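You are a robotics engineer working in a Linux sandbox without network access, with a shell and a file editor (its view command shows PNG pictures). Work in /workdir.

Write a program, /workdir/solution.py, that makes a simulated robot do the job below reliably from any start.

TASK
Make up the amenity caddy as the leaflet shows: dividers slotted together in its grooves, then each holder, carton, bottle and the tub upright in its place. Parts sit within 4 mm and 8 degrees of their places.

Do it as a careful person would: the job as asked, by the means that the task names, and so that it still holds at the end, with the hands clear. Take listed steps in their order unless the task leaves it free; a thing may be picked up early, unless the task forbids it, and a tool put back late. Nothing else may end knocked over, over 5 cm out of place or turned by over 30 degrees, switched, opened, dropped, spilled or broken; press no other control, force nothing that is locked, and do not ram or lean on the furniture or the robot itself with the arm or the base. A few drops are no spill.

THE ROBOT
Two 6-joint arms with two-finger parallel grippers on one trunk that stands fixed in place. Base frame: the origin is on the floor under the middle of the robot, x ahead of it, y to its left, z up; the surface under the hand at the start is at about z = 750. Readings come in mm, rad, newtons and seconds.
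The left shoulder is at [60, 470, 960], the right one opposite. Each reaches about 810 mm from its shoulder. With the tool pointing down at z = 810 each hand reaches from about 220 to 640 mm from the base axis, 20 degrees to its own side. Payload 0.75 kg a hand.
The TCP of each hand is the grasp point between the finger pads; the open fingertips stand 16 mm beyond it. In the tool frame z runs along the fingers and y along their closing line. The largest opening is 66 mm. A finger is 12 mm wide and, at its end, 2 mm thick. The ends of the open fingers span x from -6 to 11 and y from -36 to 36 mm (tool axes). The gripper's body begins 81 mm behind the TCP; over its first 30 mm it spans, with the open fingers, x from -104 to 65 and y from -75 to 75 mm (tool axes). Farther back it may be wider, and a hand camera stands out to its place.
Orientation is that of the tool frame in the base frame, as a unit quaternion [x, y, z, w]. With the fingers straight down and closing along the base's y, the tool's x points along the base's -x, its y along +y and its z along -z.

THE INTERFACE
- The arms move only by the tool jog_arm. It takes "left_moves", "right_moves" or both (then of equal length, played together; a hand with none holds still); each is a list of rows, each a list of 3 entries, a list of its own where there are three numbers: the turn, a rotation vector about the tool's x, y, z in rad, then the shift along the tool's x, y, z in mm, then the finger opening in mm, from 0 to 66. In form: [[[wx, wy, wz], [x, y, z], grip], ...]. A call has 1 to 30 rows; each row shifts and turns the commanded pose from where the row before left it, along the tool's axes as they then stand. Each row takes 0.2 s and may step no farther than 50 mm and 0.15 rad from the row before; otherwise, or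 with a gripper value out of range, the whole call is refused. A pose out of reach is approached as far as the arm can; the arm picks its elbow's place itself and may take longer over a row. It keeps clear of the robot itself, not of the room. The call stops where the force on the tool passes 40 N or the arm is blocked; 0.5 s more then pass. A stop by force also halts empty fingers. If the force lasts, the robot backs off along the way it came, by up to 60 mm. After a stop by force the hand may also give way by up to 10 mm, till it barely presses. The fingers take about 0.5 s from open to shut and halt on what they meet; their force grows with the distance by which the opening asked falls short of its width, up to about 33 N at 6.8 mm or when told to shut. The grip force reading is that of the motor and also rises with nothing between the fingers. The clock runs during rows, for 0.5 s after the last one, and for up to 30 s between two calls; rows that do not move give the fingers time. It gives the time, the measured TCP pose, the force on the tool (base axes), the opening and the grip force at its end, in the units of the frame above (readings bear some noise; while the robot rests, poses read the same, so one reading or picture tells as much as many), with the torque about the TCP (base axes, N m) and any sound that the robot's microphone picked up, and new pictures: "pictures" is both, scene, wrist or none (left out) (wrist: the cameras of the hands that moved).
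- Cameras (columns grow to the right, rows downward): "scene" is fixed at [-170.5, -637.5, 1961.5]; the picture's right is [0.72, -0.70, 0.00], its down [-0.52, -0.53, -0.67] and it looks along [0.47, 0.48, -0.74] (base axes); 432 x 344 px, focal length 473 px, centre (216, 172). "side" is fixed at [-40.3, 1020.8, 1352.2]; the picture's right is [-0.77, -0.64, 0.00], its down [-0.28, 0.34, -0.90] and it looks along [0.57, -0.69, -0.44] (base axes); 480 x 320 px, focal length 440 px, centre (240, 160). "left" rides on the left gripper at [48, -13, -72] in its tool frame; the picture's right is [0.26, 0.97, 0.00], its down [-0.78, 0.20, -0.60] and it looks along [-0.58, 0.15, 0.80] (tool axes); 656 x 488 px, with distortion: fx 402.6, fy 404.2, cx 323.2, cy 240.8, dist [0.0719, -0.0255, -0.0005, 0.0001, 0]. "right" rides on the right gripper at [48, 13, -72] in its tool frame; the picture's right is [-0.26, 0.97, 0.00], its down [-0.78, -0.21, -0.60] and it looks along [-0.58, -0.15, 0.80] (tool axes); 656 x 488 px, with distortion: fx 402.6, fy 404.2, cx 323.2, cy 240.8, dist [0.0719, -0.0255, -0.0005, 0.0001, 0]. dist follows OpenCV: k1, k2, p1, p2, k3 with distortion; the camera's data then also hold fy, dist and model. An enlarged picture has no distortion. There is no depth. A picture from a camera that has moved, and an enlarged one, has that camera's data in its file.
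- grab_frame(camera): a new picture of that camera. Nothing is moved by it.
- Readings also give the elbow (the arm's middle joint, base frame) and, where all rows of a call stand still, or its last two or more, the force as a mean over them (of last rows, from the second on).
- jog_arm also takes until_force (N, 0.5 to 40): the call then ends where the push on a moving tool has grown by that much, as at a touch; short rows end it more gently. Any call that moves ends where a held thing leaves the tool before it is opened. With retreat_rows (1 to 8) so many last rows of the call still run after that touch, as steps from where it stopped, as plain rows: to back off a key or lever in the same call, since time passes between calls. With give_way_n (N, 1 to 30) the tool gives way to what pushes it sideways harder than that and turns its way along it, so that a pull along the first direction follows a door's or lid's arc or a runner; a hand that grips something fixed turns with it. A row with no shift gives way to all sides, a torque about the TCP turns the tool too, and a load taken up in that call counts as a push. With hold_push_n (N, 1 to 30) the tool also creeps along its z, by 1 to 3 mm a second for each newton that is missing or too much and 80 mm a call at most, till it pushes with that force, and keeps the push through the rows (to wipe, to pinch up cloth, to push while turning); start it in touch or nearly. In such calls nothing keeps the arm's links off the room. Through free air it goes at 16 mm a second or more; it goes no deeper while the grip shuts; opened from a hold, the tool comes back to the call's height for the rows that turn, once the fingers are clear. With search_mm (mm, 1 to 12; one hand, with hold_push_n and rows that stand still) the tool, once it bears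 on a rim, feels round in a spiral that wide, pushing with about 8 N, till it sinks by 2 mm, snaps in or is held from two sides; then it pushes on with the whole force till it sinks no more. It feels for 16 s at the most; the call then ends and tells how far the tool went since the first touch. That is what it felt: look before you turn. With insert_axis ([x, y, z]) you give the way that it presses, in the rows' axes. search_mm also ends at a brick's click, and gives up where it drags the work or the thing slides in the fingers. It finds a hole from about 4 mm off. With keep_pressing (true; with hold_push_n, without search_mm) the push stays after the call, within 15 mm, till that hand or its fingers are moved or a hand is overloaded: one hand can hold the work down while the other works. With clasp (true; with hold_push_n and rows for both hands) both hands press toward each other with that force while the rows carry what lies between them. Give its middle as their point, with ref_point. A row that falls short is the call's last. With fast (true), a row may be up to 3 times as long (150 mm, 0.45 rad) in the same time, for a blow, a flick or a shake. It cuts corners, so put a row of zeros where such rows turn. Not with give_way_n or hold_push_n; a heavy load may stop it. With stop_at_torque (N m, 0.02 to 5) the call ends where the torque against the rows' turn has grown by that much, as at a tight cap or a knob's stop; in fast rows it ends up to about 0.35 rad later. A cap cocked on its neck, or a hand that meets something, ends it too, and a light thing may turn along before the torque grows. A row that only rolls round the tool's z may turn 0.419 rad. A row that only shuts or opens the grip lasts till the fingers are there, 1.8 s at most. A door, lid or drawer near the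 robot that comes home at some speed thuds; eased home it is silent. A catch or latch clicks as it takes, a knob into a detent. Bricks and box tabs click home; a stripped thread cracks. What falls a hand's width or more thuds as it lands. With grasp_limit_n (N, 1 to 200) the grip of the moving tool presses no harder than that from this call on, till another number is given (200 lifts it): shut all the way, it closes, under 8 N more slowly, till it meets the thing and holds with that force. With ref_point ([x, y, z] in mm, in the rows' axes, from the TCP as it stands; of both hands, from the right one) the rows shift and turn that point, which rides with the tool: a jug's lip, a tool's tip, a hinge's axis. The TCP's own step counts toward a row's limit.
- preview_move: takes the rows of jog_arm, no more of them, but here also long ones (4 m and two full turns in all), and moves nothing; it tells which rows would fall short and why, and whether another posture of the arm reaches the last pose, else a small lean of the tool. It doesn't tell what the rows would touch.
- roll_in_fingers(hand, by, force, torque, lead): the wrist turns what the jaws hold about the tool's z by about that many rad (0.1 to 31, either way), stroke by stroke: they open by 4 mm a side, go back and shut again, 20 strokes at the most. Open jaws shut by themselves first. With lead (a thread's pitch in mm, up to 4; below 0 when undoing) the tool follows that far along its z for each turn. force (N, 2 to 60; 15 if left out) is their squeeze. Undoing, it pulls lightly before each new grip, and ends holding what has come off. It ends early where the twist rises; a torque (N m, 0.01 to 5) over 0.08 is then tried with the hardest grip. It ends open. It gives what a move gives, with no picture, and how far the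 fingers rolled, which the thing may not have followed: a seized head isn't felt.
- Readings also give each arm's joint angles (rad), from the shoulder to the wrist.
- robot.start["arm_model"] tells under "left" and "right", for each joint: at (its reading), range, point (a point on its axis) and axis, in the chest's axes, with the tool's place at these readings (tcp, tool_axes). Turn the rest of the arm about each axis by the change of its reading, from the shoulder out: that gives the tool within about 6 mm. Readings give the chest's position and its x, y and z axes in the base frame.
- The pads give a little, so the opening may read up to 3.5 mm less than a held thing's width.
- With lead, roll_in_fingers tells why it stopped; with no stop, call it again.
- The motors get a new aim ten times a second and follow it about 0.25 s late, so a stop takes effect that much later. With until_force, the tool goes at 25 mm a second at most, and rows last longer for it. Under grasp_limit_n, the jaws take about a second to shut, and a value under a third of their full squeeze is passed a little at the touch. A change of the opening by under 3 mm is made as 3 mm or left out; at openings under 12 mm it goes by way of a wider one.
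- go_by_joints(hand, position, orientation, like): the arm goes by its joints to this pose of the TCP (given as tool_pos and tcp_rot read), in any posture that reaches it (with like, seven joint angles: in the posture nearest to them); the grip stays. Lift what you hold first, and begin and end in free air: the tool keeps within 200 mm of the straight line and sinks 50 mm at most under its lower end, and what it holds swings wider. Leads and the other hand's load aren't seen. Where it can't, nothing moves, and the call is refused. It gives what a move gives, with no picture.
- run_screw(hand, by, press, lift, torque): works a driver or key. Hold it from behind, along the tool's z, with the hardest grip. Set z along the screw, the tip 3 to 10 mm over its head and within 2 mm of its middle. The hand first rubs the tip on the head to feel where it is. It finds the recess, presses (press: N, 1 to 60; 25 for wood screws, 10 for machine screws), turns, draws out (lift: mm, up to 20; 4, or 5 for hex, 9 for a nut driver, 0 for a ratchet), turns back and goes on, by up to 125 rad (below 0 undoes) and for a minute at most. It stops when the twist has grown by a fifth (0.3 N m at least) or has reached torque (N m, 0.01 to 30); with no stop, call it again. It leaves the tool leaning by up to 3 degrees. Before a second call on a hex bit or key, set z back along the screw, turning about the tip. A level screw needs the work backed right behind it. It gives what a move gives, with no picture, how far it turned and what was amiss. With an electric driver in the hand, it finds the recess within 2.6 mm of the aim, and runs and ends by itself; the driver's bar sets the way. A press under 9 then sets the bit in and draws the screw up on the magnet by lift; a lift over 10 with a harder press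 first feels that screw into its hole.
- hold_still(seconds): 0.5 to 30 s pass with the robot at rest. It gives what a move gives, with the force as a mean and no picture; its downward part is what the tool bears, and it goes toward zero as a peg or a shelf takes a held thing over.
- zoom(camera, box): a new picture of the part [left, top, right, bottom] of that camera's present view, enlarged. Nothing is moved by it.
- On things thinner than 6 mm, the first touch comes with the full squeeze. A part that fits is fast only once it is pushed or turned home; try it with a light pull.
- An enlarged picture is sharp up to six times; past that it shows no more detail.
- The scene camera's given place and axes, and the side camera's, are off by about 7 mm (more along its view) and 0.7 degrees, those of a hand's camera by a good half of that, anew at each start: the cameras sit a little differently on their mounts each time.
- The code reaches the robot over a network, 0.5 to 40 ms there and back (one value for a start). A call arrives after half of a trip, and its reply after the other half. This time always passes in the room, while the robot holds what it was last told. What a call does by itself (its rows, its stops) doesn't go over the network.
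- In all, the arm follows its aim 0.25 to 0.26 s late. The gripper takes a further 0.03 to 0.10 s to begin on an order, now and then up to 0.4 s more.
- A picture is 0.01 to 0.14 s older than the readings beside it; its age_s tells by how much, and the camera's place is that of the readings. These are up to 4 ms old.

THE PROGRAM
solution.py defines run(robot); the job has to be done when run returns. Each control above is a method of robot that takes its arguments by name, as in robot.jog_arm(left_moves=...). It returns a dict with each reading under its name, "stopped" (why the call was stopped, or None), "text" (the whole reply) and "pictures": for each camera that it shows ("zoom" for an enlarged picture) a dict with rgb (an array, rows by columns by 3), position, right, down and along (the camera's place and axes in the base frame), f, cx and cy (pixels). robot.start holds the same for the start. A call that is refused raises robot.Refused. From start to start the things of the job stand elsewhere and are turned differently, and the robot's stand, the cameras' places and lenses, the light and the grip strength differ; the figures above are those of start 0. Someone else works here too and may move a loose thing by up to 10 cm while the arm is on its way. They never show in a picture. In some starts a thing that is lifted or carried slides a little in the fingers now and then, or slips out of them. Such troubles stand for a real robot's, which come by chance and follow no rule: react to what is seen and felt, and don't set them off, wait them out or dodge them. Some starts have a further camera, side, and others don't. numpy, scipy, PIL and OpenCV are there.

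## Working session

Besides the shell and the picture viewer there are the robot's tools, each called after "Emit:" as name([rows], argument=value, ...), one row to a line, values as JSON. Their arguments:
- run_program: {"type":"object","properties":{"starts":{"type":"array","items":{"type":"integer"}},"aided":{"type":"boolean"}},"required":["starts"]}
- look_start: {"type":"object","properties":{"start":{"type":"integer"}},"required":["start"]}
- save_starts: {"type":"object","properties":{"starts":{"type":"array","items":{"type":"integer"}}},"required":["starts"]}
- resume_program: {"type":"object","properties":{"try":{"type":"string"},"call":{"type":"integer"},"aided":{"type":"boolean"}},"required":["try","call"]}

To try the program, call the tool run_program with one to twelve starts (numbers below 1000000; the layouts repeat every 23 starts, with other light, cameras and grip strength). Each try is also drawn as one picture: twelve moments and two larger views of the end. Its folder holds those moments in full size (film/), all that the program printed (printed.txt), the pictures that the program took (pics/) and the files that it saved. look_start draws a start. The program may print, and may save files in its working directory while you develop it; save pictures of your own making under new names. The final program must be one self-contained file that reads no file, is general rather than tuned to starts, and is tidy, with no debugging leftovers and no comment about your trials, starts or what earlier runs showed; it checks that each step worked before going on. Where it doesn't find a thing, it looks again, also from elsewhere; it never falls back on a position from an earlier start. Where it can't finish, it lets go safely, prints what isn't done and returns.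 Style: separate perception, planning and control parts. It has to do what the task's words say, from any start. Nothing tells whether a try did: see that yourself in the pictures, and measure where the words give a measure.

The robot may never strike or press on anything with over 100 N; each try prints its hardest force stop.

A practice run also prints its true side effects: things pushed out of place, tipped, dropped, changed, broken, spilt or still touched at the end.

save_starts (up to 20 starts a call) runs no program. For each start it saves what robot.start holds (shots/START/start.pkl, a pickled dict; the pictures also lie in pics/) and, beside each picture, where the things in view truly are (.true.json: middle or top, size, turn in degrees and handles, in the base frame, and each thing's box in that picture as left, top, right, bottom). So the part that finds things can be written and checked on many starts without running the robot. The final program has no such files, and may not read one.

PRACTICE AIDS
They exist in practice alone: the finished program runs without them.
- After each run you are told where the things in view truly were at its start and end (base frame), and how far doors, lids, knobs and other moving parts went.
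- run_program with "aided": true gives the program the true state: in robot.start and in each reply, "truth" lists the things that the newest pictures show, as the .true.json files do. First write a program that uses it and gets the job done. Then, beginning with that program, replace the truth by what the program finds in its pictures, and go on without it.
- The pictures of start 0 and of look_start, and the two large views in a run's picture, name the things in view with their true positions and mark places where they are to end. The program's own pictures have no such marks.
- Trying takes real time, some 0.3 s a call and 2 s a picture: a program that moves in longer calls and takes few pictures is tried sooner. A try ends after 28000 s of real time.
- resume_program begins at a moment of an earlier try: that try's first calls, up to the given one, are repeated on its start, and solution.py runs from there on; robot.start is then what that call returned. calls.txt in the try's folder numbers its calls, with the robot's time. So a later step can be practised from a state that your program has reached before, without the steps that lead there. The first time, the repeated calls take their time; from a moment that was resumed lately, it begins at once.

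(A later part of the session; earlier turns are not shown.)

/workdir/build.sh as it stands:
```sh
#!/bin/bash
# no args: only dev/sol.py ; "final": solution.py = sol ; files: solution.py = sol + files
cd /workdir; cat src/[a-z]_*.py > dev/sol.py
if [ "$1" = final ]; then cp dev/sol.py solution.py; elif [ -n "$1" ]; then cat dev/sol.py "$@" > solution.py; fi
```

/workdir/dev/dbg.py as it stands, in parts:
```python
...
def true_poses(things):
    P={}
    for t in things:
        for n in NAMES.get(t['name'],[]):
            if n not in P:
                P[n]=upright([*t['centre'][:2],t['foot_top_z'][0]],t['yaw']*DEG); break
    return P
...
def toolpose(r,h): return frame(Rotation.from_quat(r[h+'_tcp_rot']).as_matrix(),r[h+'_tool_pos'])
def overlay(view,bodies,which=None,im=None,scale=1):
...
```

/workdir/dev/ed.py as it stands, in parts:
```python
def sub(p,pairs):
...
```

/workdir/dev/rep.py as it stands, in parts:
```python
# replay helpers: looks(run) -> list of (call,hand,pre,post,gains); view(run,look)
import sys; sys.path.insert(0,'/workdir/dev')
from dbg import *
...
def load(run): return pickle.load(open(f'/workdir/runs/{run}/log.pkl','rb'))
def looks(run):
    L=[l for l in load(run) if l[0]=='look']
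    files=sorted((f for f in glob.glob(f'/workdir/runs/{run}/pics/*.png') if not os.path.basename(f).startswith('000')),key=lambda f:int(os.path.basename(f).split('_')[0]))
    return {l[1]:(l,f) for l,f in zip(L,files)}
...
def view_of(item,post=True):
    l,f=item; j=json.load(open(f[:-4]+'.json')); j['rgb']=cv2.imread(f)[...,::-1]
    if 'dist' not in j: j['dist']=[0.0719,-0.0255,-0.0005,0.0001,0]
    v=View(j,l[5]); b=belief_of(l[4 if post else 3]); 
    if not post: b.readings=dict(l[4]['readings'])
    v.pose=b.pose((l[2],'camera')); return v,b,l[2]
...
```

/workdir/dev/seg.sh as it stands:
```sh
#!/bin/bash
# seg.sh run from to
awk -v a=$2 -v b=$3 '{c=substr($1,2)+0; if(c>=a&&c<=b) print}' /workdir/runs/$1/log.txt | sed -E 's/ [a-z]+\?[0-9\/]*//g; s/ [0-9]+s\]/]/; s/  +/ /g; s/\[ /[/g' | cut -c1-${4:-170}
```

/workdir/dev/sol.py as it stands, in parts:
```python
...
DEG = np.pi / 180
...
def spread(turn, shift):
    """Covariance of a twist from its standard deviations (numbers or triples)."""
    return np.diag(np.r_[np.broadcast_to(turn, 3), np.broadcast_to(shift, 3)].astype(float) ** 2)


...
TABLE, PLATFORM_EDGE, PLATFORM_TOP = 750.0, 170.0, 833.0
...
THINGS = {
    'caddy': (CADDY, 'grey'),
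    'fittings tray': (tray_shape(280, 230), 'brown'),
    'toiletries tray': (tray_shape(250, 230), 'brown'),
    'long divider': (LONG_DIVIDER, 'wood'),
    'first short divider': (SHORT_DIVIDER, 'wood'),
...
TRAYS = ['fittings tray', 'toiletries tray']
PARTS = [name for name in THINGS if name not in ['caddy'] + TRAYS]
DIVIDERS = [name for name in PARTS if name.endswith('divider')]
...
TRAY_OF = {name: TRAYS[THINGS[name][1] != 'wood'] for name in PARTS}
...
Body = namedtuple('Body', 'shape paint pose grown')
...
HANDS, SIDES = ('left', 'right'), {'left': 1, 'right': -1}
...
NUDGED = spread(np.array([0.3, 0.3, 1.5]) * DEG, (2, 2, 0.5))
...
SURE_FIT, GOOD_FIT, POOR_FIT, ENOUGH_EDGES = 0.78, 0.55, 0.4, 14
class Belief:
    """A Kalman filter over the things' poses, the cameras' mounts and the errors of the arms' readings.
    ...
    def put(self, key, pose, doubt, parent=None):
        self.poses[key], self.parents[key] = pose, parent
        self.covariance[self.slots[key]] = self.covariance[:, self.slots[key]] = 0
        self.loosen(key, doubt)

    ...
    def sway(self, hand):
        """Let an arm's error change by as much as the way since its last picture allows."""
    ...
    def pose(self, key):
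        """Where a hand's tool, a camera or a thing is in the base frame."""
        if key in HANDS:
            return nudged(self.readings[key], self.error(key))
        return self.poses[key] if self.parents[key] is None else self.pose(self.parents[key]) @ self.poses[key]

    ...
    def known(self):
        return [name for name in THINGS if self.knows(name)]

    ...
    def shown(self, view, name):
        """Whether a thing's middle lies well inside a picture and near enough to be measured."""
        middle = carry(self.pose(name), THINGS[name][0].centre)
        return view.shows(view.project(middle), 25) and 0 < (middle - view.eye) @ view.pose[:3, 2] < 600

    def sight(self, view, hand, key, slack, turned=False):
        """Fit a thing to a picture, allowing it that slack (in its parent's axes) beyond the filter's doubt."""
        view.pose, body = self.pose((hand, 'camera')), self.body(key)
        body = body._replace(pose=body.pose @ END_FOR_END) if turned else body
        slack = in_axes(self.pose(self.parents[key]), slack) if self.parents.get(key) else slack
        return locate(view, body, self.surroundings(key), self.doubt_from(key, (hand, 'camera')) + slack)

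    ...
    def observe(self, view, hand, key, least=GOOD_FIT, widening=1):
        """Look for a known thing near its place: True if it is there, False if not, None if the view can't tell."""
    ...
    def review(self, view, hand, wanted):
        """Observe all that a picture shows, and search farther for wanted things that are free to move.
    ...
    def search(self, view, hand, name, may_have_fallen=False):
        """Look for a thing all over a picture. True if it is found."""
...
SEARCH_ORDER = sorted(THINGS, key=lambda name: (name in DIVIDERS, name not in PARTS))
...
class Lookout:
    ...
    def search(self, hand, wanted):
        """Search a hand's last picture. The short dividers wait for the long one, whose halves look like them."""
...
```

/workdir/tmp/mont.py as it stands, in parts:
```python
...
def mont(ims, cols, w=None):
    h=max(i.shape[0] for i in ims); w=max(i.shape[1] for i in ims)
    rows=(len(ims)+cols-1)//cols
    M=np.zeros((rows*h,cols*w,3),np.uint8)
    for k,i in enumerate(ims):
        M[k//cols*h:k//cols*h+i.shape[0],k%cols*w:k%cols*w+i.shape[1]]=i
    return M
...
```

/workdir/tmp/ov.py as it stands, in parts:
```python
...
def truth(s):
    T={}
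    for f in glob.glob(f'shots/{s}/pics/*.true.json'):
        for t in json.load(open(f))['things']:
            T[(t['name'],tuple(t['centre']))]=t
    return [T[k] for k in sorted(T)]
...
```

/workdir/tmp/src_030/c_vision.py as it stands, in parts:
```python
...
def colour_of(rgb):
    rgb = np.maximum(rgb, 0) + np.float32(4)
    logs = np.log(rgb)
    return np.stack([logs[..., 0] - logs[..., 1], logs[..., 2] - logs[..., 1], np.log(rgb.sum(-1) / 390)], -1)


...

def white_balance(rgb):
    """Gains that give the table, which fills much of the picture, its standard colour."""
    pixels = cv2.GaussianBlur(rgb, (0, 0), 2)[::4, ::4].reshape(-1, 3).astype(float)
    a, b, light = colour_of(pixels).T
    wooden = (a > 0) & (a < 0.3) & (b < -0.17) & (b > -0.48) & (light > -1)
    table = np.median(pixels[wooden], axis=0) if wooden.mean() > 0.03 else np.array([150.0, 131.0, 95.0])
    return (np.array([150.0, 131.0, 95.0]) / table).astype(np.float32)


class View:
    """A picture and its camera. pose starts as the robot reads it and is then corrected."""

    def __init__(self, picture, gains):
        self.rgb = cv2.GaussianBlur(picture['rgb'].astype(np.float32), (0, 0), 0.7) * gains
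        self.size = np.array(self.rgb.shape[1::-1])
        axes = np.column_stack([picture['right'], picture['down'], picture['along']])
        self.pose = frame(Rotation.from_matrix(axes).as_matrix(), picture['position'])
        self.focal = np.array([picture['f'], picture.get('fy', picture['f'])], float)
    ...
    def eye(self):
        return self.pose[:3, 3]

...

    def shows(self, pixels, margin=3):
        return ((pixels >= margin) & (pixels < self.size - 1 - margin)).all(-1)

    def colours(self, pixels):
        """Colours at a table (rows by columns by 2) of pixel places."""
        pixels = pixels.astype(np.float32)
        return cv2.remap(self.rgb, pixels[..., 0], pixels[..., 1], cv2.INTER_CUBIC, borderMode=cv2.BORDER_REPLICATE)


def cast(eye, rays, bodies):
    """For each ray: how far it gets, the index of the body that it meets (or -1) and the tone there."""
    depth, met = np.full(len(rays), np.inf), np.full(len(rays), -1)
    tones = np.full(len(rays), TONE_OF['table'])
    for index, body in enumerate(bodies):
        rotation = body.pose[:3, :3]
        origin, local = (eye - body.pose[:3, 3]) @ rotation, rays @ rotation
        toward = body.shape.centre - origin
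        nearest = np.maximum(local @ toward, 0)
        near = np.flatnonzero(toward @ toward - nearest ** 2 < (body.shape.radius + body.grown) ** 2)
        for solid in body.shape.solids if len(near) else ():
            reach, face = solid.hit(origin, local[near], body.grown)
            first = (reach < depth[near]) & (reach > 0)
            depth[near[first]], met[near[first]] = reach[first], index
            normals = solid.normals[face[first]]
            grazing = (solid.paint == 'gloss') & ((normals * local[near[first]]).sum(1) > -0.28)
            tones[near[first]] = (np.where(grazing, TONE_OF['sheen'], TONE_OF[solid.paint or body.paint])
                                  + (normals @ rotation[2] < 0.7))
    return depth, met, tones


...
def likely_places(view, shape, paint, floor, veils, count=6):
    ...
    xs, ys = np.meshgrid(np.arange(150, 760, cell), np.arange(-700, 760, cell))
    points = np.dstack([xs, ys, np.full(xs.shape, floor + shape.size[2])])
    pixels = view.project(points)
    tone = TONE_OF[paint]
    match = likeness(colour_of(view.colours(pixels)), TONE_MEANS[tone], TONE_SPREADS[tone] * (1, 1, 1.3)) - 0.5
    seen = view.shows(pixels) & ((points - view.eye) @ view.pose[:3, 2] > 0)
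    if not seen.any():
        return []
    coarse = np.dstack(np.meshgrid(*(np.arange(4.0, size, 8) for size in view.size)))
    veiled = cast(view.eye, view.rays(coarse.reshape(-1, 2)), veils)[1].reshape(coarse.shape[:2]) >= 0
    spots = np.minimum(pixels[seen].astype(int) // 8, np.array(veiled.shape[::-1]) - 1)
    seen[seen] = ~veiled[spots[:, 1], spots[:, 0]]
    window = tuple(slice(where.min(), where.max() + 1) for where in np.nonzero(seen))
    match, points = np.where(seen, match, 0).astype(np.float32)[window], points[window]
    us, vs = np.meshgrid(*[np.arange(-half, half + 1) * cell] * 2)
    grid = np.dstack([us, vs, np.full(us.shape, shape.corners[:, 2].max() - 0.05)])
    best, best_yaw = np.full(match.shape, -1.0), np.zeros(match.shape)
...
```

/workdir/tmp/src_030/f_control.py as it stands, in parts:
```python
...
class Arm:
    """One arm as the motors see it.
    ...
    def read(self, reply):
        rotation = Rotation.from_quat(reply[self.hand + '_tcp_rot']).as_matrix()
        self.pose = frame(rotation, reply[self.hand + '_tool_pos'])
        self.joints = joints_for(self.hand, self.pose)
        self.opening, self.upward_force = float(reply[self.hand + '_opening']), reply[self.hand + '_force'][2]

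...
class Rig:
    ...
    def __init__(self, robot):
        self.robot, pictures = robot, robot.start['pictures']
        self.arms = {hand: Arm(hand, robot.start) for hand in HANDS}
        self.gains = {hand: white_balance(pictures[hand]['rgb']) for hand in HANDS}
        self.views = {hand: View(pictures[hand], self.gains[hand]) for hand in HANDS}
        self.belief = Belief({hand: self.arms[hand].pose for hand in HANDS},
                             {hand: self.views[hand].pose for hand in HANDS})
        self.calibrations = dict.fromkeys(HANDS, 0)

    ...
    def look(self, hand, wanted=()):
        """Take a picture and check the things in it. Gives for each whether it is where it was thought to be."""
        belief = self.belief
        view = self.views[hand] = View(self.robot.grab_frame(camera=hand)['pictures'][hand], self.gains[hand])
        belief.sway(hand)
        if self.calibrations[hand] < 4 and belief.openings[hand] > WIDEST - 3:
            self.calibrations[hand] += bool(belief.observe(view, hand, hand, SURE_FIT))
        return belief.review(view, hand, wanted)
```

```bash
cd /workdir && python3 - <<'E'
import sys; sys.path.insert(0,'dev')
from ed import sub
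s=open('src/c_vision.py').read()
i=s.index('def white_balance'); j=s.index('class View:')
s=s[:i]+s[j:]
s=s.replace('''def cast(eye, rays, bodies):''','''def white_balance(picture):
    """Gains that give the table its standard colour. It is the commonest light colour where its top may show."""
    view = View(picture, 1)
    pixels = view.grid(12).reshape(-1, 2)
    rays = view.rays(pixels)
    x, y, _ = (view.eye + rays * (TABLE - view.eye[2]) / rays[:, 2:]).T
    rgb = view.colours(pixels[None])[0][(x > 200) & (x < 650) & (np.abs(y) < 560)]
    tints, lightness = colour_of(rgb)[:, :2], colour_of(rgb)[:, 2]
    alike = (np.abs(tints[:, None] - tints) < (0.04, 0.06)).all(-1) & (lightness > np.percentile(lightness, 90) - 0.7)
    return np.float32((150, 131, 95)) / np.median(rgb[alike[alike.sum(1).argmax()]], axis=0)


def cast(eye, rays, bodies):''')
s=s.replace('''    def shows(self, pixels, margin=3):''','''    def grid(self, step):
        """The middles of square cells that cover the picture."""
        return np.dstack(np.meshgrid(*(np.arange(step / 2, size, step) for size in self.size)))

    def shows(self, pixels, margin=3):''')
s=s.replace('''np.dstack(np.meshgrid(*(np.arange(4.0, size, 8) for size in view.size)))''','view.grid(8)')
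open('src/c_vision.py','w').write(s)
sub('f_control.py',[
('''        self.robot, pictures = robot, robot.start['pictures']
        self.arms = {hand: Arm(hand, robot.start) for hand in HANDS}
        self.gains = {hand: white_balance(pictures[hand]['rgb']) for hand in HANDS}
        self.views = {hand: View(pictures[hand], self.gains[hand]) for hand in HANDS}
''','''        self.robot, self.gains = robot, {}
        self.arms = {hand: Arm(hand, robot.start) for hand in HANDS}
        self.views = {hand: View(robot.start['pictures'][hand], 1) for hand in HANDS}
'''),
('''        belief = self.belief
        view = self.views[hand] = View(self.robot.grab_frame(camera=hand)['pictures'][hand], self.gains[hand])
''','''        belief, picture = self.belief, self.robot.grab_frame(camera=hand)['pictures'][hand]
        if hand not in self.gains:
            self.gains[hand] = white_balance(picture)
        view = self.views[hand] = View(picture, self.gains[hand])
'''),
])
E
./build.sh; cat > tmp/wb5.py <<'E'
import sys,os; sys.path.insert(0,'/workdir/dev')
from rep import *
out=[]
for s in list(range(1000,1100))[int(sys.argv[1])::2]:
    st=pickle.load(open(f'/workdir/shots/{s}/start.pkl','rb'))
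    T={}
    for f in glob.glob(f'/workdir/shots/{s}/pics/*.true.json'):
        for t in json.load(open(f)):
            if isinstance(t,dict): T[(t['name'],tuple(t['centre']))]=t
    P=true_poses(T.values())
    V={h:View(st['pictures'][h],white_balance(st['pictures'][h])) for h in HANDS}
    b=Belief({h:toolpose(st,h) for h in HANDS},{h:V[h].pose for h in HANDS})
    for n,p in P.items():
        if n in TRAYS: p[2,3]=750
        b.put(n,p,spread(.5*DEG,1))
    for h in HANDS:
        f=b.sight(V[h],h,h,np.zeros((6,6))); b.observe(V[h],h,h,SURE_FIT)
        b.review(V[h],h,[]); b.review(V[h],h,[])
        q={n:b.sight(V[h],h,n,NUDGED) for n in b.known() if b.shown(V[h],n) and n in PARTS and n not in DIVIDERS}
        q={n:x.quality for n,x in q.items() if x and x.count>30}
        g=cv2.cvtColor(st['pictures'][h]['rgb'],cv2.COLOR_RGB2GRAY).astype('f4'); noise=np.median(np.abs(g-cv2.GaussianBlur(g,(0,0),1.5))[:100])
        out.append((s,h,f.quality,q,noise))
pickle.dump(out,open(f'/workdir/tmp/wb5_{sys.argv[1]}.pkl','wb'))
E
export OMP_NUM_THREADS=1; time (python3 tmp/wb5.py 0 & python3 tmp/wb5.py 1; wait); python3 - <<'E'
import pickle,numpy as np
O=pickle.load(open('/workdir/tmp/wb5_0.pkl','rb'))+pickle.load(open('/workdir/tmp/wb5_1.pkl','rb'))
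O2=sorted([o for o in O if len(o[3])>=2],key=lambda o:np.mean(list(o[3].values())))
print(len(O2),np.percentile([np.mean(list(o[3].values())) for o in O2],[0,2,5,25,50]).round(2),'noise',np.percentile([o[4] for o in O],[0,50,95,100]).round(2),'fingers',np.percentile([o[2] for o in O],[0,5,25,50]).round(2))
for o in O2[:8]: print(o[0],o[1],{k[:8]:round(float(v),2) for k,v in o[3].items()},'%.2f'%o[4])
E
```

```text
real	0m16.919s
user	0m32.555s
sys	0m0.474s
Traceback (most recent call last):
  File "<stdin>", line 4, in <module>
IndexError: index -1 is out of bounds for axis 0 with size 0
```

```bash
cd /workdir && head -c 500 shots/1000/pics/000_right.true.json; echo; python3 - <<'E'
import pickle
O=pickle.load(open('/workdir/tmp/wb5_0.pkl','rb')); print(O[:6])
E
sed -n 1,25p tmp/ov.py
```

```text
{"time_s": 0.0, "things": [{"name": "amenity caddy", "centre": [562.0, 58.0, 772.0], "size": [252.0, 116.0, 44.0], "yaw": -90.0, "tilt": 0, "foot_top_z": [750.0, 794.0], "box": [523, 116, 661, 175]}, {"name": "long divider", "centre": [512.0, 340.0, 772.0], "size": [239.0, 4.0, 34.0], "yaw": -90.0, "tilt": 0, "foot_top_z": [755.0, 789.0]}, {"name": "short divider", "centre": [452.0, 408.0, 772.0], "size": [103.0, 4.0, 34.0], "yaw": -90.0, "tilt": 0, "foot_top_z": [755.0, 789.0]}, {"name": "short
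[(1000, 'left', np.float64(0.8421491533412042), {}, np.float32(0.9183655)), (1000, 'right', np.float64(0.8794277288647859), {}, np.float32(0.63814545)), (1002, 'left', np.float64(0.827687546407829), {}, np.float32(0.5136032)), (1002, 'right', np.float64(0.5293642573572143), {}, np.float32(1.097866)), (1004, 'left', np.float64(0.8036958769521356), {}, np.float32(0.70106506)), (1004, 'right', np.float64(0.6361944808029038), {}, np.float32(1.0312729))]
import pickle, json, numpy as np, cv2, glob
def truth(s):
    T={}
    for f in glob.glob(f'shots/{s}/pics/*.true.json'):
        for t in json.load(open(f))['things']:
            T[(t['name'],tuple(t['centre']))]=t
    return [T[k] for k in sorted(T)]
if __name__=='__main__':
  ab={'amenity caddy':'CAD','blue dental kit carton':'blu','bottle holder':'H','fittings tray':'FT','green shower gel bottle':'gr','long divider':'L','orange shampoo bottle':'or','pink lotion bottle':'pi','purple soap carton':'soap','short divider':'S','teal cotton pad tub':'tub','toiletries tray':'TT','white conditioner bottle':'wh','yellow shower cap carton':'yel'}
  for s in range(23):
    o=[]
    for t in truth(s):
        if t['name'] in ab and ab[t['name']] not in('FT',):
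            n=ab[t['name']]
            o.append(f"{n}({t['centre'][0]:.0f},{t['centre'][1]:.0f}"+(f",{t['yaw']:.0f})" if n not in('gr','or','pi','wh','tub') else ')'))
    print(s,' '.join(o))
  print({(t['name'],tuple(t['size']),tuple(t['foot_top_z'])) for s in range(40) for t in truth(s)})
```

```bash
cd /workdir && sed -i "s/for t in json.load(open(f)):/for t in json.load(open(f))['things']:/" tmp/wb5.py
export OMP_NUM_THREADS=1; time (python3 tmp/wb5.py 0 & python3 tmp/wb5.py 1; wait); python3 - <<'E'
import pickle,numpy as np
O=pickle.load(open('/workdir/tmp/wb5_0.pkl','rb'))+pickle.load(open('/workdir/tmp/wb5_1.pkl','rb'))
O2=sorted([o for o in O if len(o[3])>=2],key=lambda o:np.mean(list(o[3].values())))
print(len(O2),np.percentile([np.mean(list(o[3].values())) for o in O2],[0,2,5,25,50]).round(2),'noise',np.percentile([o[4] for o in O],[0,50,95,100]).round(2),'fingers',np.percentile([o[2] for o in O],[0,5,25,50]).round(2))
for o in O2[:8]: print(o[0],o[1],{k[:8]:round(float(v),2) for k,v in o[3].items()},'%.2f'%o[4])
E
```

```text
96 [0.26 0.83 0.85 0.9  0.91] noise [0.44 0.83 1.42 1.68] fingers [0.27 0.49 0.72 0.81]
1039 right {'tub': 0.39, 'dental k': 0.26, 'shower c': 0.16, 'soap': 0.14, 'shampoo': 0.31, 'conditio': 0.21, 'shower g': 0.39, 'lotion': 0.24} 0.90
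1061 right {'tub': 0.67, 'shampoo': 0.89, 'shower g': 0.91} 0.63
1047 left {'first ho': 0.72, 'second h': 0.94} 0.77
1007 right {'tub': 0.67, 'soap': 0.98, 'shampoo': 0.89, 'conditio': 0.8, 'shower g': 0.91} 0.58
1089 right {'tub': 0.87, 'dental k': 0.92, 'shower c': 0.94, 'soap': 0.83, 'shampoo': 0.86, 'conditio': 0.78, 'shower g': 0.89, 'lotion': 0.73} 1.31
1043 right {'tub': 0.85, 'dental k': 0.91, 'shower c': 0.93, 'soap': 0.81, 'shampoo': 0.84, 'conditio': 0.82, 'shower g': 0.88, 'lotion': 0.78} 1.13
1015 right {'tub': 0.62, 'shampoo': 0.95, 'shower g': 0.9, 'lotion': 0.94} 0.94
1090 right {'tub': 0.7, 'soap': 0.94, 'shampoo': 0.91, 'shower g': 0.94} 0.76
real	0m51.462s
user	1m34.359s
sys	0m0.660s
```

```bash
cd /workdir && python3 - <<'E'
import sys,os; sys.path.insert(0,'/workdir/dev')
from rep import *
from ov import truth
s=1039; st=pickle.load(open(f'/workdir/shots/{s}/start.pkl','rb')); P=true_poses(truth(s)); h='right'
v=View(st['pictures'][h],white_balance(st['pictures'][h])); print(white_balance(st['pictures'][h]))
im=overlay(v,[Body(*THINGS[n],p,0) for n,p in P.items() if n in PARTS])
cv2.imwrite('tmp/a.jpg',mont([np.ascontiguousarray(st['pictures'][h]['rgb'][...,::-1]),im],2),[1,85])
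V={h:View(st['pictures'][h],white_balance(st['pictures'][h])) for h in HANDS}
b=Belief({h:toolpose(st,h) for h in HANDS},{h:V[h].pose for h in HANDS})
for n in SEARCH_ORDER:
    if TRAY_OF.get(n)==TRAYS[1]: print(n,b.search(v,h,n) and (b.pose(n)[:2,3]-P[n][:2,3],b.sight(v,h,n,NUDGED).quality))
E
```

```text
[1.09 1.05 1.04]
tub (array([13.31,  9.99]), np.float64(0.7505270989855518))
dental kit (array([4.65, 8.61]), np.float64(0.9743707284409954))
shower cap (array([ 1.46, 10.31]), np.float64(1.0))
soap (array([ 1.89, 11.77]), np.float64(0.867127892458832))
shampoo (array([ 4.55, 11.32]), np.float64(0.9310060800664199))
conditioner (array([ 2.83, 13.1 ]), np.float64(0.8544810294526688))
shower gel (array([ 5.73, 10.4 ]), np.float64(0.9213865398675795))
lotion (array([ 4.23, 12.23]), np.float64(0.9032271323215131))
```

View /workdir/tmp/a.jpg

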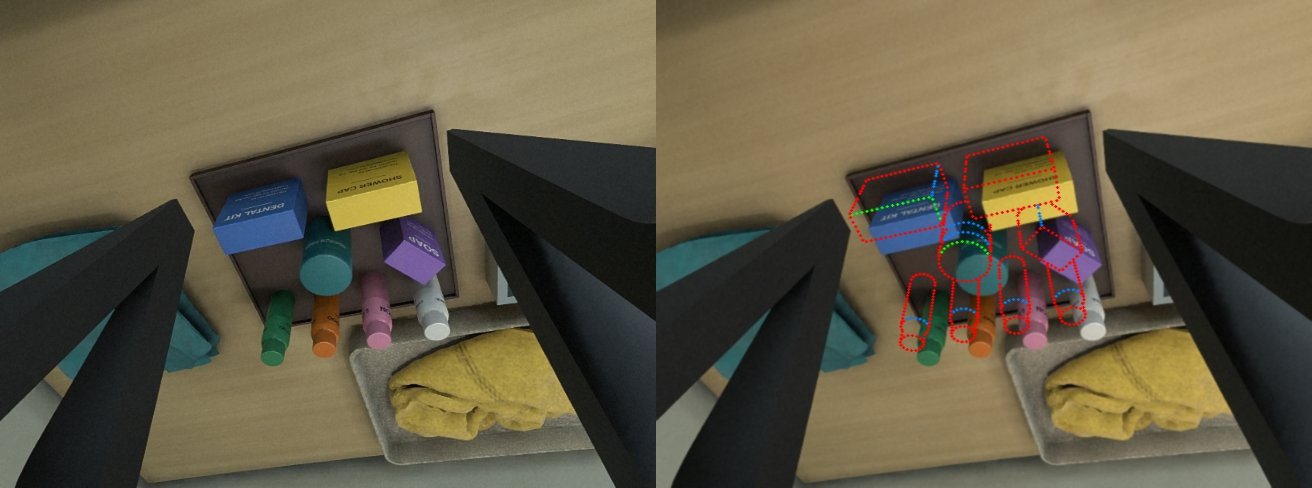

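```bash
cd /workdir && dev/seg.sh 030_start198 420 492 190 | grep -v ' mv ' | head -80; echo ======; grep -n 'STOPPED' runs/030_start199/log.txt | cut -c1-250
```

```text
[420] look r shamp+74/49 fitr+100/119~5
[420] rel shamp caddy+fiho+shamp [-1. 1.6 -0. ] tilt [0.7 -0.1] yaw 0.00 sd [0.44, 0.64, 0.3] h -0.2..0.2
[420] ## install conditioner
[420] ## fetch conditioner
[420] ## take_hold conditioner
[422] look r condi+66/56~6
[424] look r condi+62/75
[426] grip r 0 -> 29.4 19.3
[427] ## approach
[427] ## plan
[430] STOPPED stopped in row 6 (right hand): the held thing left the tool; the commanded pose is now the measured one
[430] TEXT heard: thud | stopped in row 6 (right hand): the held thing left the tool; the commanded pose is now the measured one
[431] ## lose conditioner
[431] ## fetch conditioner
[431] ## find ['conditioner'] [591.6 -106.6]
[431] ## inspect [591.6 -106.6] 500 ['conditioner']
[434] look r totr+96/123~8 shge+97/40~4 lotio+83/65
[434] search condi True [681.7 -37.3 748.7] 90 t81 [22.7 22.7 0. 0. ]
[434] ## inspect [681.7 -37.3] 450 ['conditioner']
[436] look r condi+85/55~17 lotio+92/54~8
[436] ## study conditioner
[436] ## inspect [675.2 -38.5] 300 ['right']
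[438] look r
[438] ## inspect [675.2 -38.5] 300 ['right']
[440] look r condi+65/59~7 lotio+92/76~5
[440] ## inspect [671.6 -39.2] 300 ['right']
[442] look r condi+63/60 lotio+91/73
[442] ## take_hold conditioner
[445] look l condiW71/69~19
[445] #FAILED take_hold
[446] ## inspect [661.3 -53.5] 410
[449] look r totr+95/63~6 condi+81/60~12 lotio+95/44~3
[449] ## study conditioner
[449] ## inspect [663. -42.8] 300 ['right']
[451] look r condi+64/55~12
[451] ## inspect [661.6 -42.9] 300 ['right']
[453] look r condi+70/54~3 lotio+97/70
[453] ## inspect [662.5 -42.5] 300 ['right']
[455] look r condi+66/54 lotio+96/71
[455] ## take_hold conditioner
[457] look l condi+82/64~13
[459] look l condi+79/74~3
[459] #FAILED take_hold
[460] ## inspect [667.1 -38.4] 410
[463] look r condi+90/48~12 lotio+94/55~2
[463] ## study conditioner
[463] ## inspect [666.4 -42.7] 300 ['right']
[465] look r condi+62/53~13
[465] ## inspect [665.1 -42.7] 300 ['right']
[467] look r condi+69/55 lotio+96/70~2
[467] ## inspect [665.4 -42.6] 300 ['right']
[469] look r condi+66/56 lotio+95/71
[469] ## take_hold conditioner
[471] look l condi+98/31~4
[473] look l condi+85/65~4
[473] #FAILED take_hold
[474] ## inspect [665.1 -42.4] 410
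[477] look r condi+91/49~9 lotio+89/47
[477] ## study conditioner
[477] ## inspect [665.4 -42.5] 300 ['right']
[479] look r condi+60/53~8
[479] ## inspect [664.9 -42.4] 300 ['right']
[481] look r condi+69/55 lotio+97/71~2
[481] ## inspect [664.9 -42.3] 300 ['right']
[483] look r condi+69/55 lotio+96/71
[483] ## take_hold conditioner
[485] look l condi+87/66~6 lotio+100/21~4
[487] look l condi+82/83~3
[491] grip l 0 -> 28.9 19.3
[492] ## approach
[492] ## plan
======
839:[593 822s] STOPPED stopped in row 5 (right hand): the held thing left the tool; the commanded pose is now the measured one
```

```bash
cd /workdir && dev/seg.sh 030_start198 426 434 200 | grep -E ' mv |STOP'; dev/seg.sh 030_start198 455 492 200 | grep -E ' mv |FAIL|take_hold'; dev/seg.sh 030_start199 584 612 200 | head -50; python3 dev/rep.py 030_start198 434 459 473 487
```

```text
[427] mv r [592.3 -113.2 854.9] miss [0.1 -0.3 -2.5] [-0.2 0.3 -0.3] F [-0.1 -1.1 -5.6] 
[429] mv l [192.9 45.8 920.1] miss [1.4 -1.3 0.7] [-0. -0.5 0.3] F [0.2 -1.7 -0.3] 
[430] STOPPED stopped in row 6 (right hand): the held thing left the tool; the commanded pose is now the measured one
[432] mv l [330. 330. 980.] miss [2.1 -1.1 4.6] [-0.5 -0.7 0.3] F [-0.6 0.9 -0.5] 
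[433] mv r [309.9 -126.5 1082.5] miss [-1.9 -0.1 8.1] [1.5 -1.3 0.3] F [2.5 5.3 4.7] 
[455] ## take_hold conditioner
[456] mv l [602.1 60.3 829.5] miss [0.2 1.2 -0.6] [0.4 0.4 0.3] F [-8.2 5.2 4.5] 
[458] mv l [625.4 38. 806.1] miss [-1.1 0.4 -2.4] [0.5 0.6 -0.1] F [-11.1 6.1 5.2] 
[459] #FAILED take_hold
[460] mv l [624.5 38.2 852.5] miss [-0.5 -0.3 -2.1] [0.3 0.3 0.2] F [7.6 -5.6 -6.3] 
[461] mv l [330. 330. 980.] miss [-1.5 -3.8 6.4] [-1.5 -0.4 -0.5] F [3.5 -1.1 1.6] 
[462] mv r [475.8 -144.6 1018.9] miss [-1.4 1.4 6. ] [1.2 -0.9 0.3] F [-1.5 -0.1 -0.9] 
[464] mv r [560.9 -171.5 914.5] miss [1. 1.8 7. ] [0.9 -0.7 0.2] F [-1.9 -0.5 -1.1] 
[466] mv r [501.5 -73.5 914.5] miss [-0.1 1.5 5.8] [0.5 -0.5 0.3] F [-2.4 -2.6 -1.6] 
[468] mv r [501.8 -73.4 914.5] miss [-0.5 3.1 7.2] [0.8 -0.7 0.2] F [3.7 3.9 0.1] 
[469] ## take_hold conditioner
[470] mv l [607.8 53.6 835.3] miss [0. 0.7 -0. ] [0.1 0. -0.2] F [-8.1 5.7 4.5] 
[472] mv l [626.3 24.5 812.9] miss [1.1 0.9 -2. ] [0.1 -0. 0.1] F [-9. 5.9 5.1] 
[473] #FAILED take_hold
[474] mv l [626.5 27.1 857.3] miss [0.5 -0.6 0.3] [0.1 -0.1 0.1] F [9.5 -6.8 -6. ] 
[475] mv l [330. 330. 980.] miss [-2.7 -3. 6. ] [-1.8 -0.5 -0.9] F [3. -1.1 1.5] 
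[476] mv r [495.1 -180.2 1018.9] miss [-0.9 1.3 8.3] [1.1 -1.1 0.2] F [2.6 1.3 0.5] 
[478] mv r [559.9 -171.4 914.5] miss [-0.6 2.9 9.2] [0.8 -0.8 0.1] F [-7.5 -3.7 -3. ] 
[480] mv r [501.2 -73.2 914.5] miss [1. 1.3 4. ] [0.5 -0.4 0.2] F [1.2 1.4 -0.4] 
[482] mv r [501.3 -73.1 914.5] miss [0. 4.4 5.8] [1. -0.5 0.2] F [5.8 6.7 0.6] 
[483] ## take_hold conditioner
[484] mv l [600.6 47.2 838.5] miss [-3.8 2.8 -1.6] [0.1 0.6 -0.1] F [-7.1 4.3 4.2] 
[486] mv l [616.7 21.1 811. ] miss [0.7 -0.7 -0.2] [-0.1 0.4 0.1] F [-13.4 7. 3.3] 
[488] mv l [617. 21. 808.5] miss [2.9 -1.5 4.8] [-0.3 -0.6 0.2] F [12.8 -9.5 -5.8] 
[489] mv l [617. 21. 808.5] miss [0.5 -0.4 1.9] [-0.1 -0.3 -0.1] F [12.5 -8.3 -6.3] 
[490] mv l [612.2 16.4 777.2] miss [-0.4 0.4 0.1] [0.2 0.1 -0.2] F [-10.7 6.4 5.8] C
[492] mv l [612.3 15.3 802.9] miss [-0.6 0.1 -2.7] [0.1 0.2 -0. ] F [11.8 -6.9 -7.5] 
[584] look r caddy+76/28 shge+78/50 fitr+100/151 fiho!39/46 condi+84/36
[584] rel shge caddy+seho+shge [-0.2 0.9 -0.2] tilt [-0. -0.5] yaw 0.00 sd [0.37, 0.4, 0.19] h -0.3..-0.1
[584] ## install lotion
[584] ## fetch lotion
[584] ## take_hold lotion
[585] mv r [581.1 -173.8 910. ] miss [-0.1 -0.5 -0.1] [0.4 0.6 -0.2] F [-0.8 -0.4 -0.2] 
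[586] look r lotio+86/46~3
[587] mv r [598.5 -163.9 873.4] miss [-2.4 1.1 -2.7] [0.2 0.4 -0.3] F [-9.9 -6.2 1.4] 
[588] look r lotio+84/75~2
[589] mv r [598.5 -163.9 871.4] miss [-1.5 2.1 -0.5] [0.3 0.3 0.1] F [-12. -6.4 -0.3] 
[590] mv r [598.5 -163.9 871.4] miss [0.7 -0.5 0.5] [0.3 0.1 -0. ] F [0.1 0.2 -4.4] 
[591] mv r [598.6 -164. 833.4] miss [0.5 -0.2 2.8] [0.3 -0.3 -0. ] F [3.9 1.2 3.5] C
[592] grip r 0 -> 29.3 19.1
[593] STOPPED stopped in row 5 (right hand): the held thing left the tool; the commanded pose is now the measured one
[593] TEXT stopped in row 5 (right hand): the held thing left the tool; the commanded pose is now the measured one
[594] mv r [598.7 -164.1 860.1] miss [-0.9 0.5 -1. ] [0.4 0.7 0. ] F [-0.9 -0.2 -0.5] 
[594] ## approach
[594] ## plan
[595] mv l [210.9 35.5 919.8] miss [1.9 5.4 0.3] [-0. -0.8 0.4] F [0.2 4.5 -2.3] 
[596] mv r [328.2 -39.6 987. ] miss [2.5 -0.4 5.5] [0.2 -1.4 -0.2] F [7.8 7.8 0.1] 
[597] look l caddy+69/136 seho+87/46~4 lotio+97/47~10 totr+95/96 fiho+63/25 tub+85/39 shca+96/68 soap+84/14 shamp+86/41 condi+88/21 shge+90/40
[598] look r lotio+70/63~3
[598] rel lotio caddy+lotio+seho [5.2 5.4 121.1] tilt [2.6 2.5] yaw 0.00 sd [2.93, 2.94, 2.58] h 120.1..122.1
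[599] mv r [328.8 -29.5 919.1] miss [1. 0.6 -3.6] [-0.3 0.3 0.1] F [2.1 2.6 4.6] 
[600] look l caddy+70/129 seho+80/31 lotio+93/46~2 totr+94/90 fiho+77/21 tub+83/38 shca+94/68 soap+75/16 shamp+87/43 condi+87/22 shge+90/41
[601] look r lotio+68/64 fitr+97/66~8 deki+91/22~2 shamp+94/16 condi+96/16
[601] rel lotio caddy+lotio+seho [-2.3 0.6 43.3] tilt [-0.1 0.3] yaw 0.00 sd [0.36, 0.6, 0.42] h 43.2..43.4
[601] ## enter
[602] mv r [328.8 -29.7 916.9] miss [0.5 -1.8 -4. ] [-0.5 -0.1 0.1] F [5.2 7.5 -3.2] 
[603] mv r [328.8 -29.7 916.9] miss [-0.2 -0.7 -0.4] [-0. 0.2 -0.2] F [1.4 1.6 -3.6] 
[604] stir r 1.2 miss [0.7 -1. 0.4] F [3.4 3.1 -1.6]
[605] look l caddy+71/128 seho+84/31 lotio+89/37 totr+96/90 fiho+82/21 tub+88/38 shca+95/68 soap+91/17 shamp+85/44 condi+87/23 shge+92/41
[606] look r lotio+68/63 fitr+94/70 fiho+71/14 deki+87/18 shamp+94/17 condi+89/20
[606] rel lotio caddy+lotio+seho [0.8 0.5 35.9] tilt [0.2 -0.1] yaw 0.00 sd [0.43, 0.43, 0.29] h 35.9..36.0
[606] ## lower
[606] ## sink 0
[607] mv r [329.1 -30.2 900.8] miss [0.3 -0.4 1. ] [0.2 0. -0.2] F [-0.1 1.8 3.3] C
[608] mv r [329.1 -30.2 893.8] miss [0.3 0.1 1.9] [0.3 -0. -0.4] F [1.8 2.6 3.7] C
[609] mv r [329.1 -30.1 887.7] miss [-0.1 0.3 1.3] [0.3 -0.1 -0.2] F [1.1 2.5 3.7] C
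[610] mv r [329.1 -30.1 881. ] miss [0.2 0.3 2. ] [0.4 -0.1 -0.2] F [1.5 2.3 2.7] C
[611] mv r [329.1 -30.1 875. ] miss [0.2 0.4 1.5] [0.3 -0.1 -0.3] F [1.3 2.6 3.1] C
[612] mv r [329.1 -30. 869.9] miss [0.3 0.2 3.1] [0.2 -0. -0.1] F [1.2 2.1 3.6] C
```

View /workdir/tmp/a.jpg

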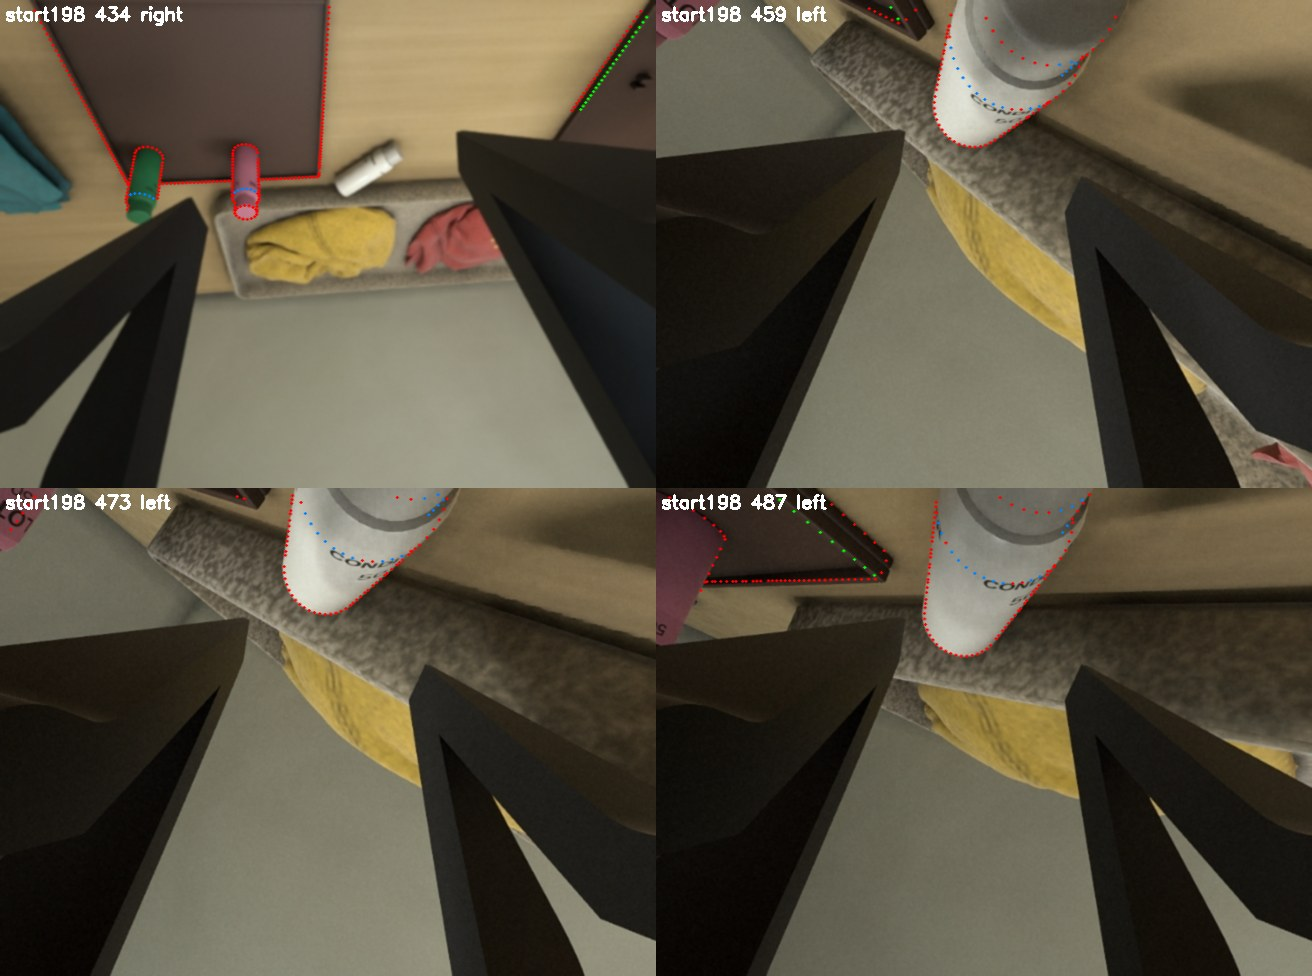

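```bash
cd /workdir && awk 'length>120{print FILENAME": "FNR}' src/*.py; ./build.sh dev/log.py; cp -r src tmp/src_031; python3 - <<'E'
import sys; sys.path.insert(0,'/workdir/tmp'); sys.path.insert(0,'/workdir/dev')
from rep import *
LL=looks('030_start200')
for h in HANDS:
    l,f=[it for it in LL.values() if it[0][2]==h][0]; j=json.load(open(f[:-4]+'.json')); j['rgb']=cv2.imread(f)[...,::-1]; j.setdefault('dist',[0.0719,-0.0255,-0.0005,0.0001,0])
    g=white_balance(j); print(h,g,g.dtype)
    if h=='right':
        _,b,_=view_of((l,f),post=False); v=View(j,g); b.sway(h); print(b.review(v,h,[]))
        for n in SEARCH_ORDER:
            if TRAY_OF.get(n)==TRAYS[1] or n==TRAYS[1]: print(n,b.search(v,h,n) and (b.pose(n)[:2,3],round(b.sight(v,h,n,NUDGED).quality,2)))
E
```

```text
left [1.07 1.14 1.26] float32
right [1.08 1.34 1.68] float32
{'caddy': True}
tub (array([ 544.08, -361.07]), np.float64(0.7))
dental kit (array([ 476.4 , -360.88]), np.float64(0.98))
shower cap (array([ 477.16, -251.09]), np.float64(0.97))
soap (array([ 546.07, -286.56]), np.float64(0.83))
shampoo (array([ 612.75, -335.91]), np.float64(0.93))
conditioner (array([ 594.38, -223.17]), np.float64(0.94))
shower gel (array([ 612.07, -393.97]), np.float64(0.9))
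lotion (array([ 613.89, -278.6 ]), np.float64(0.9))
toiletries tray (array([ 544.3 , -306.77]), np.float64(0.92))
```

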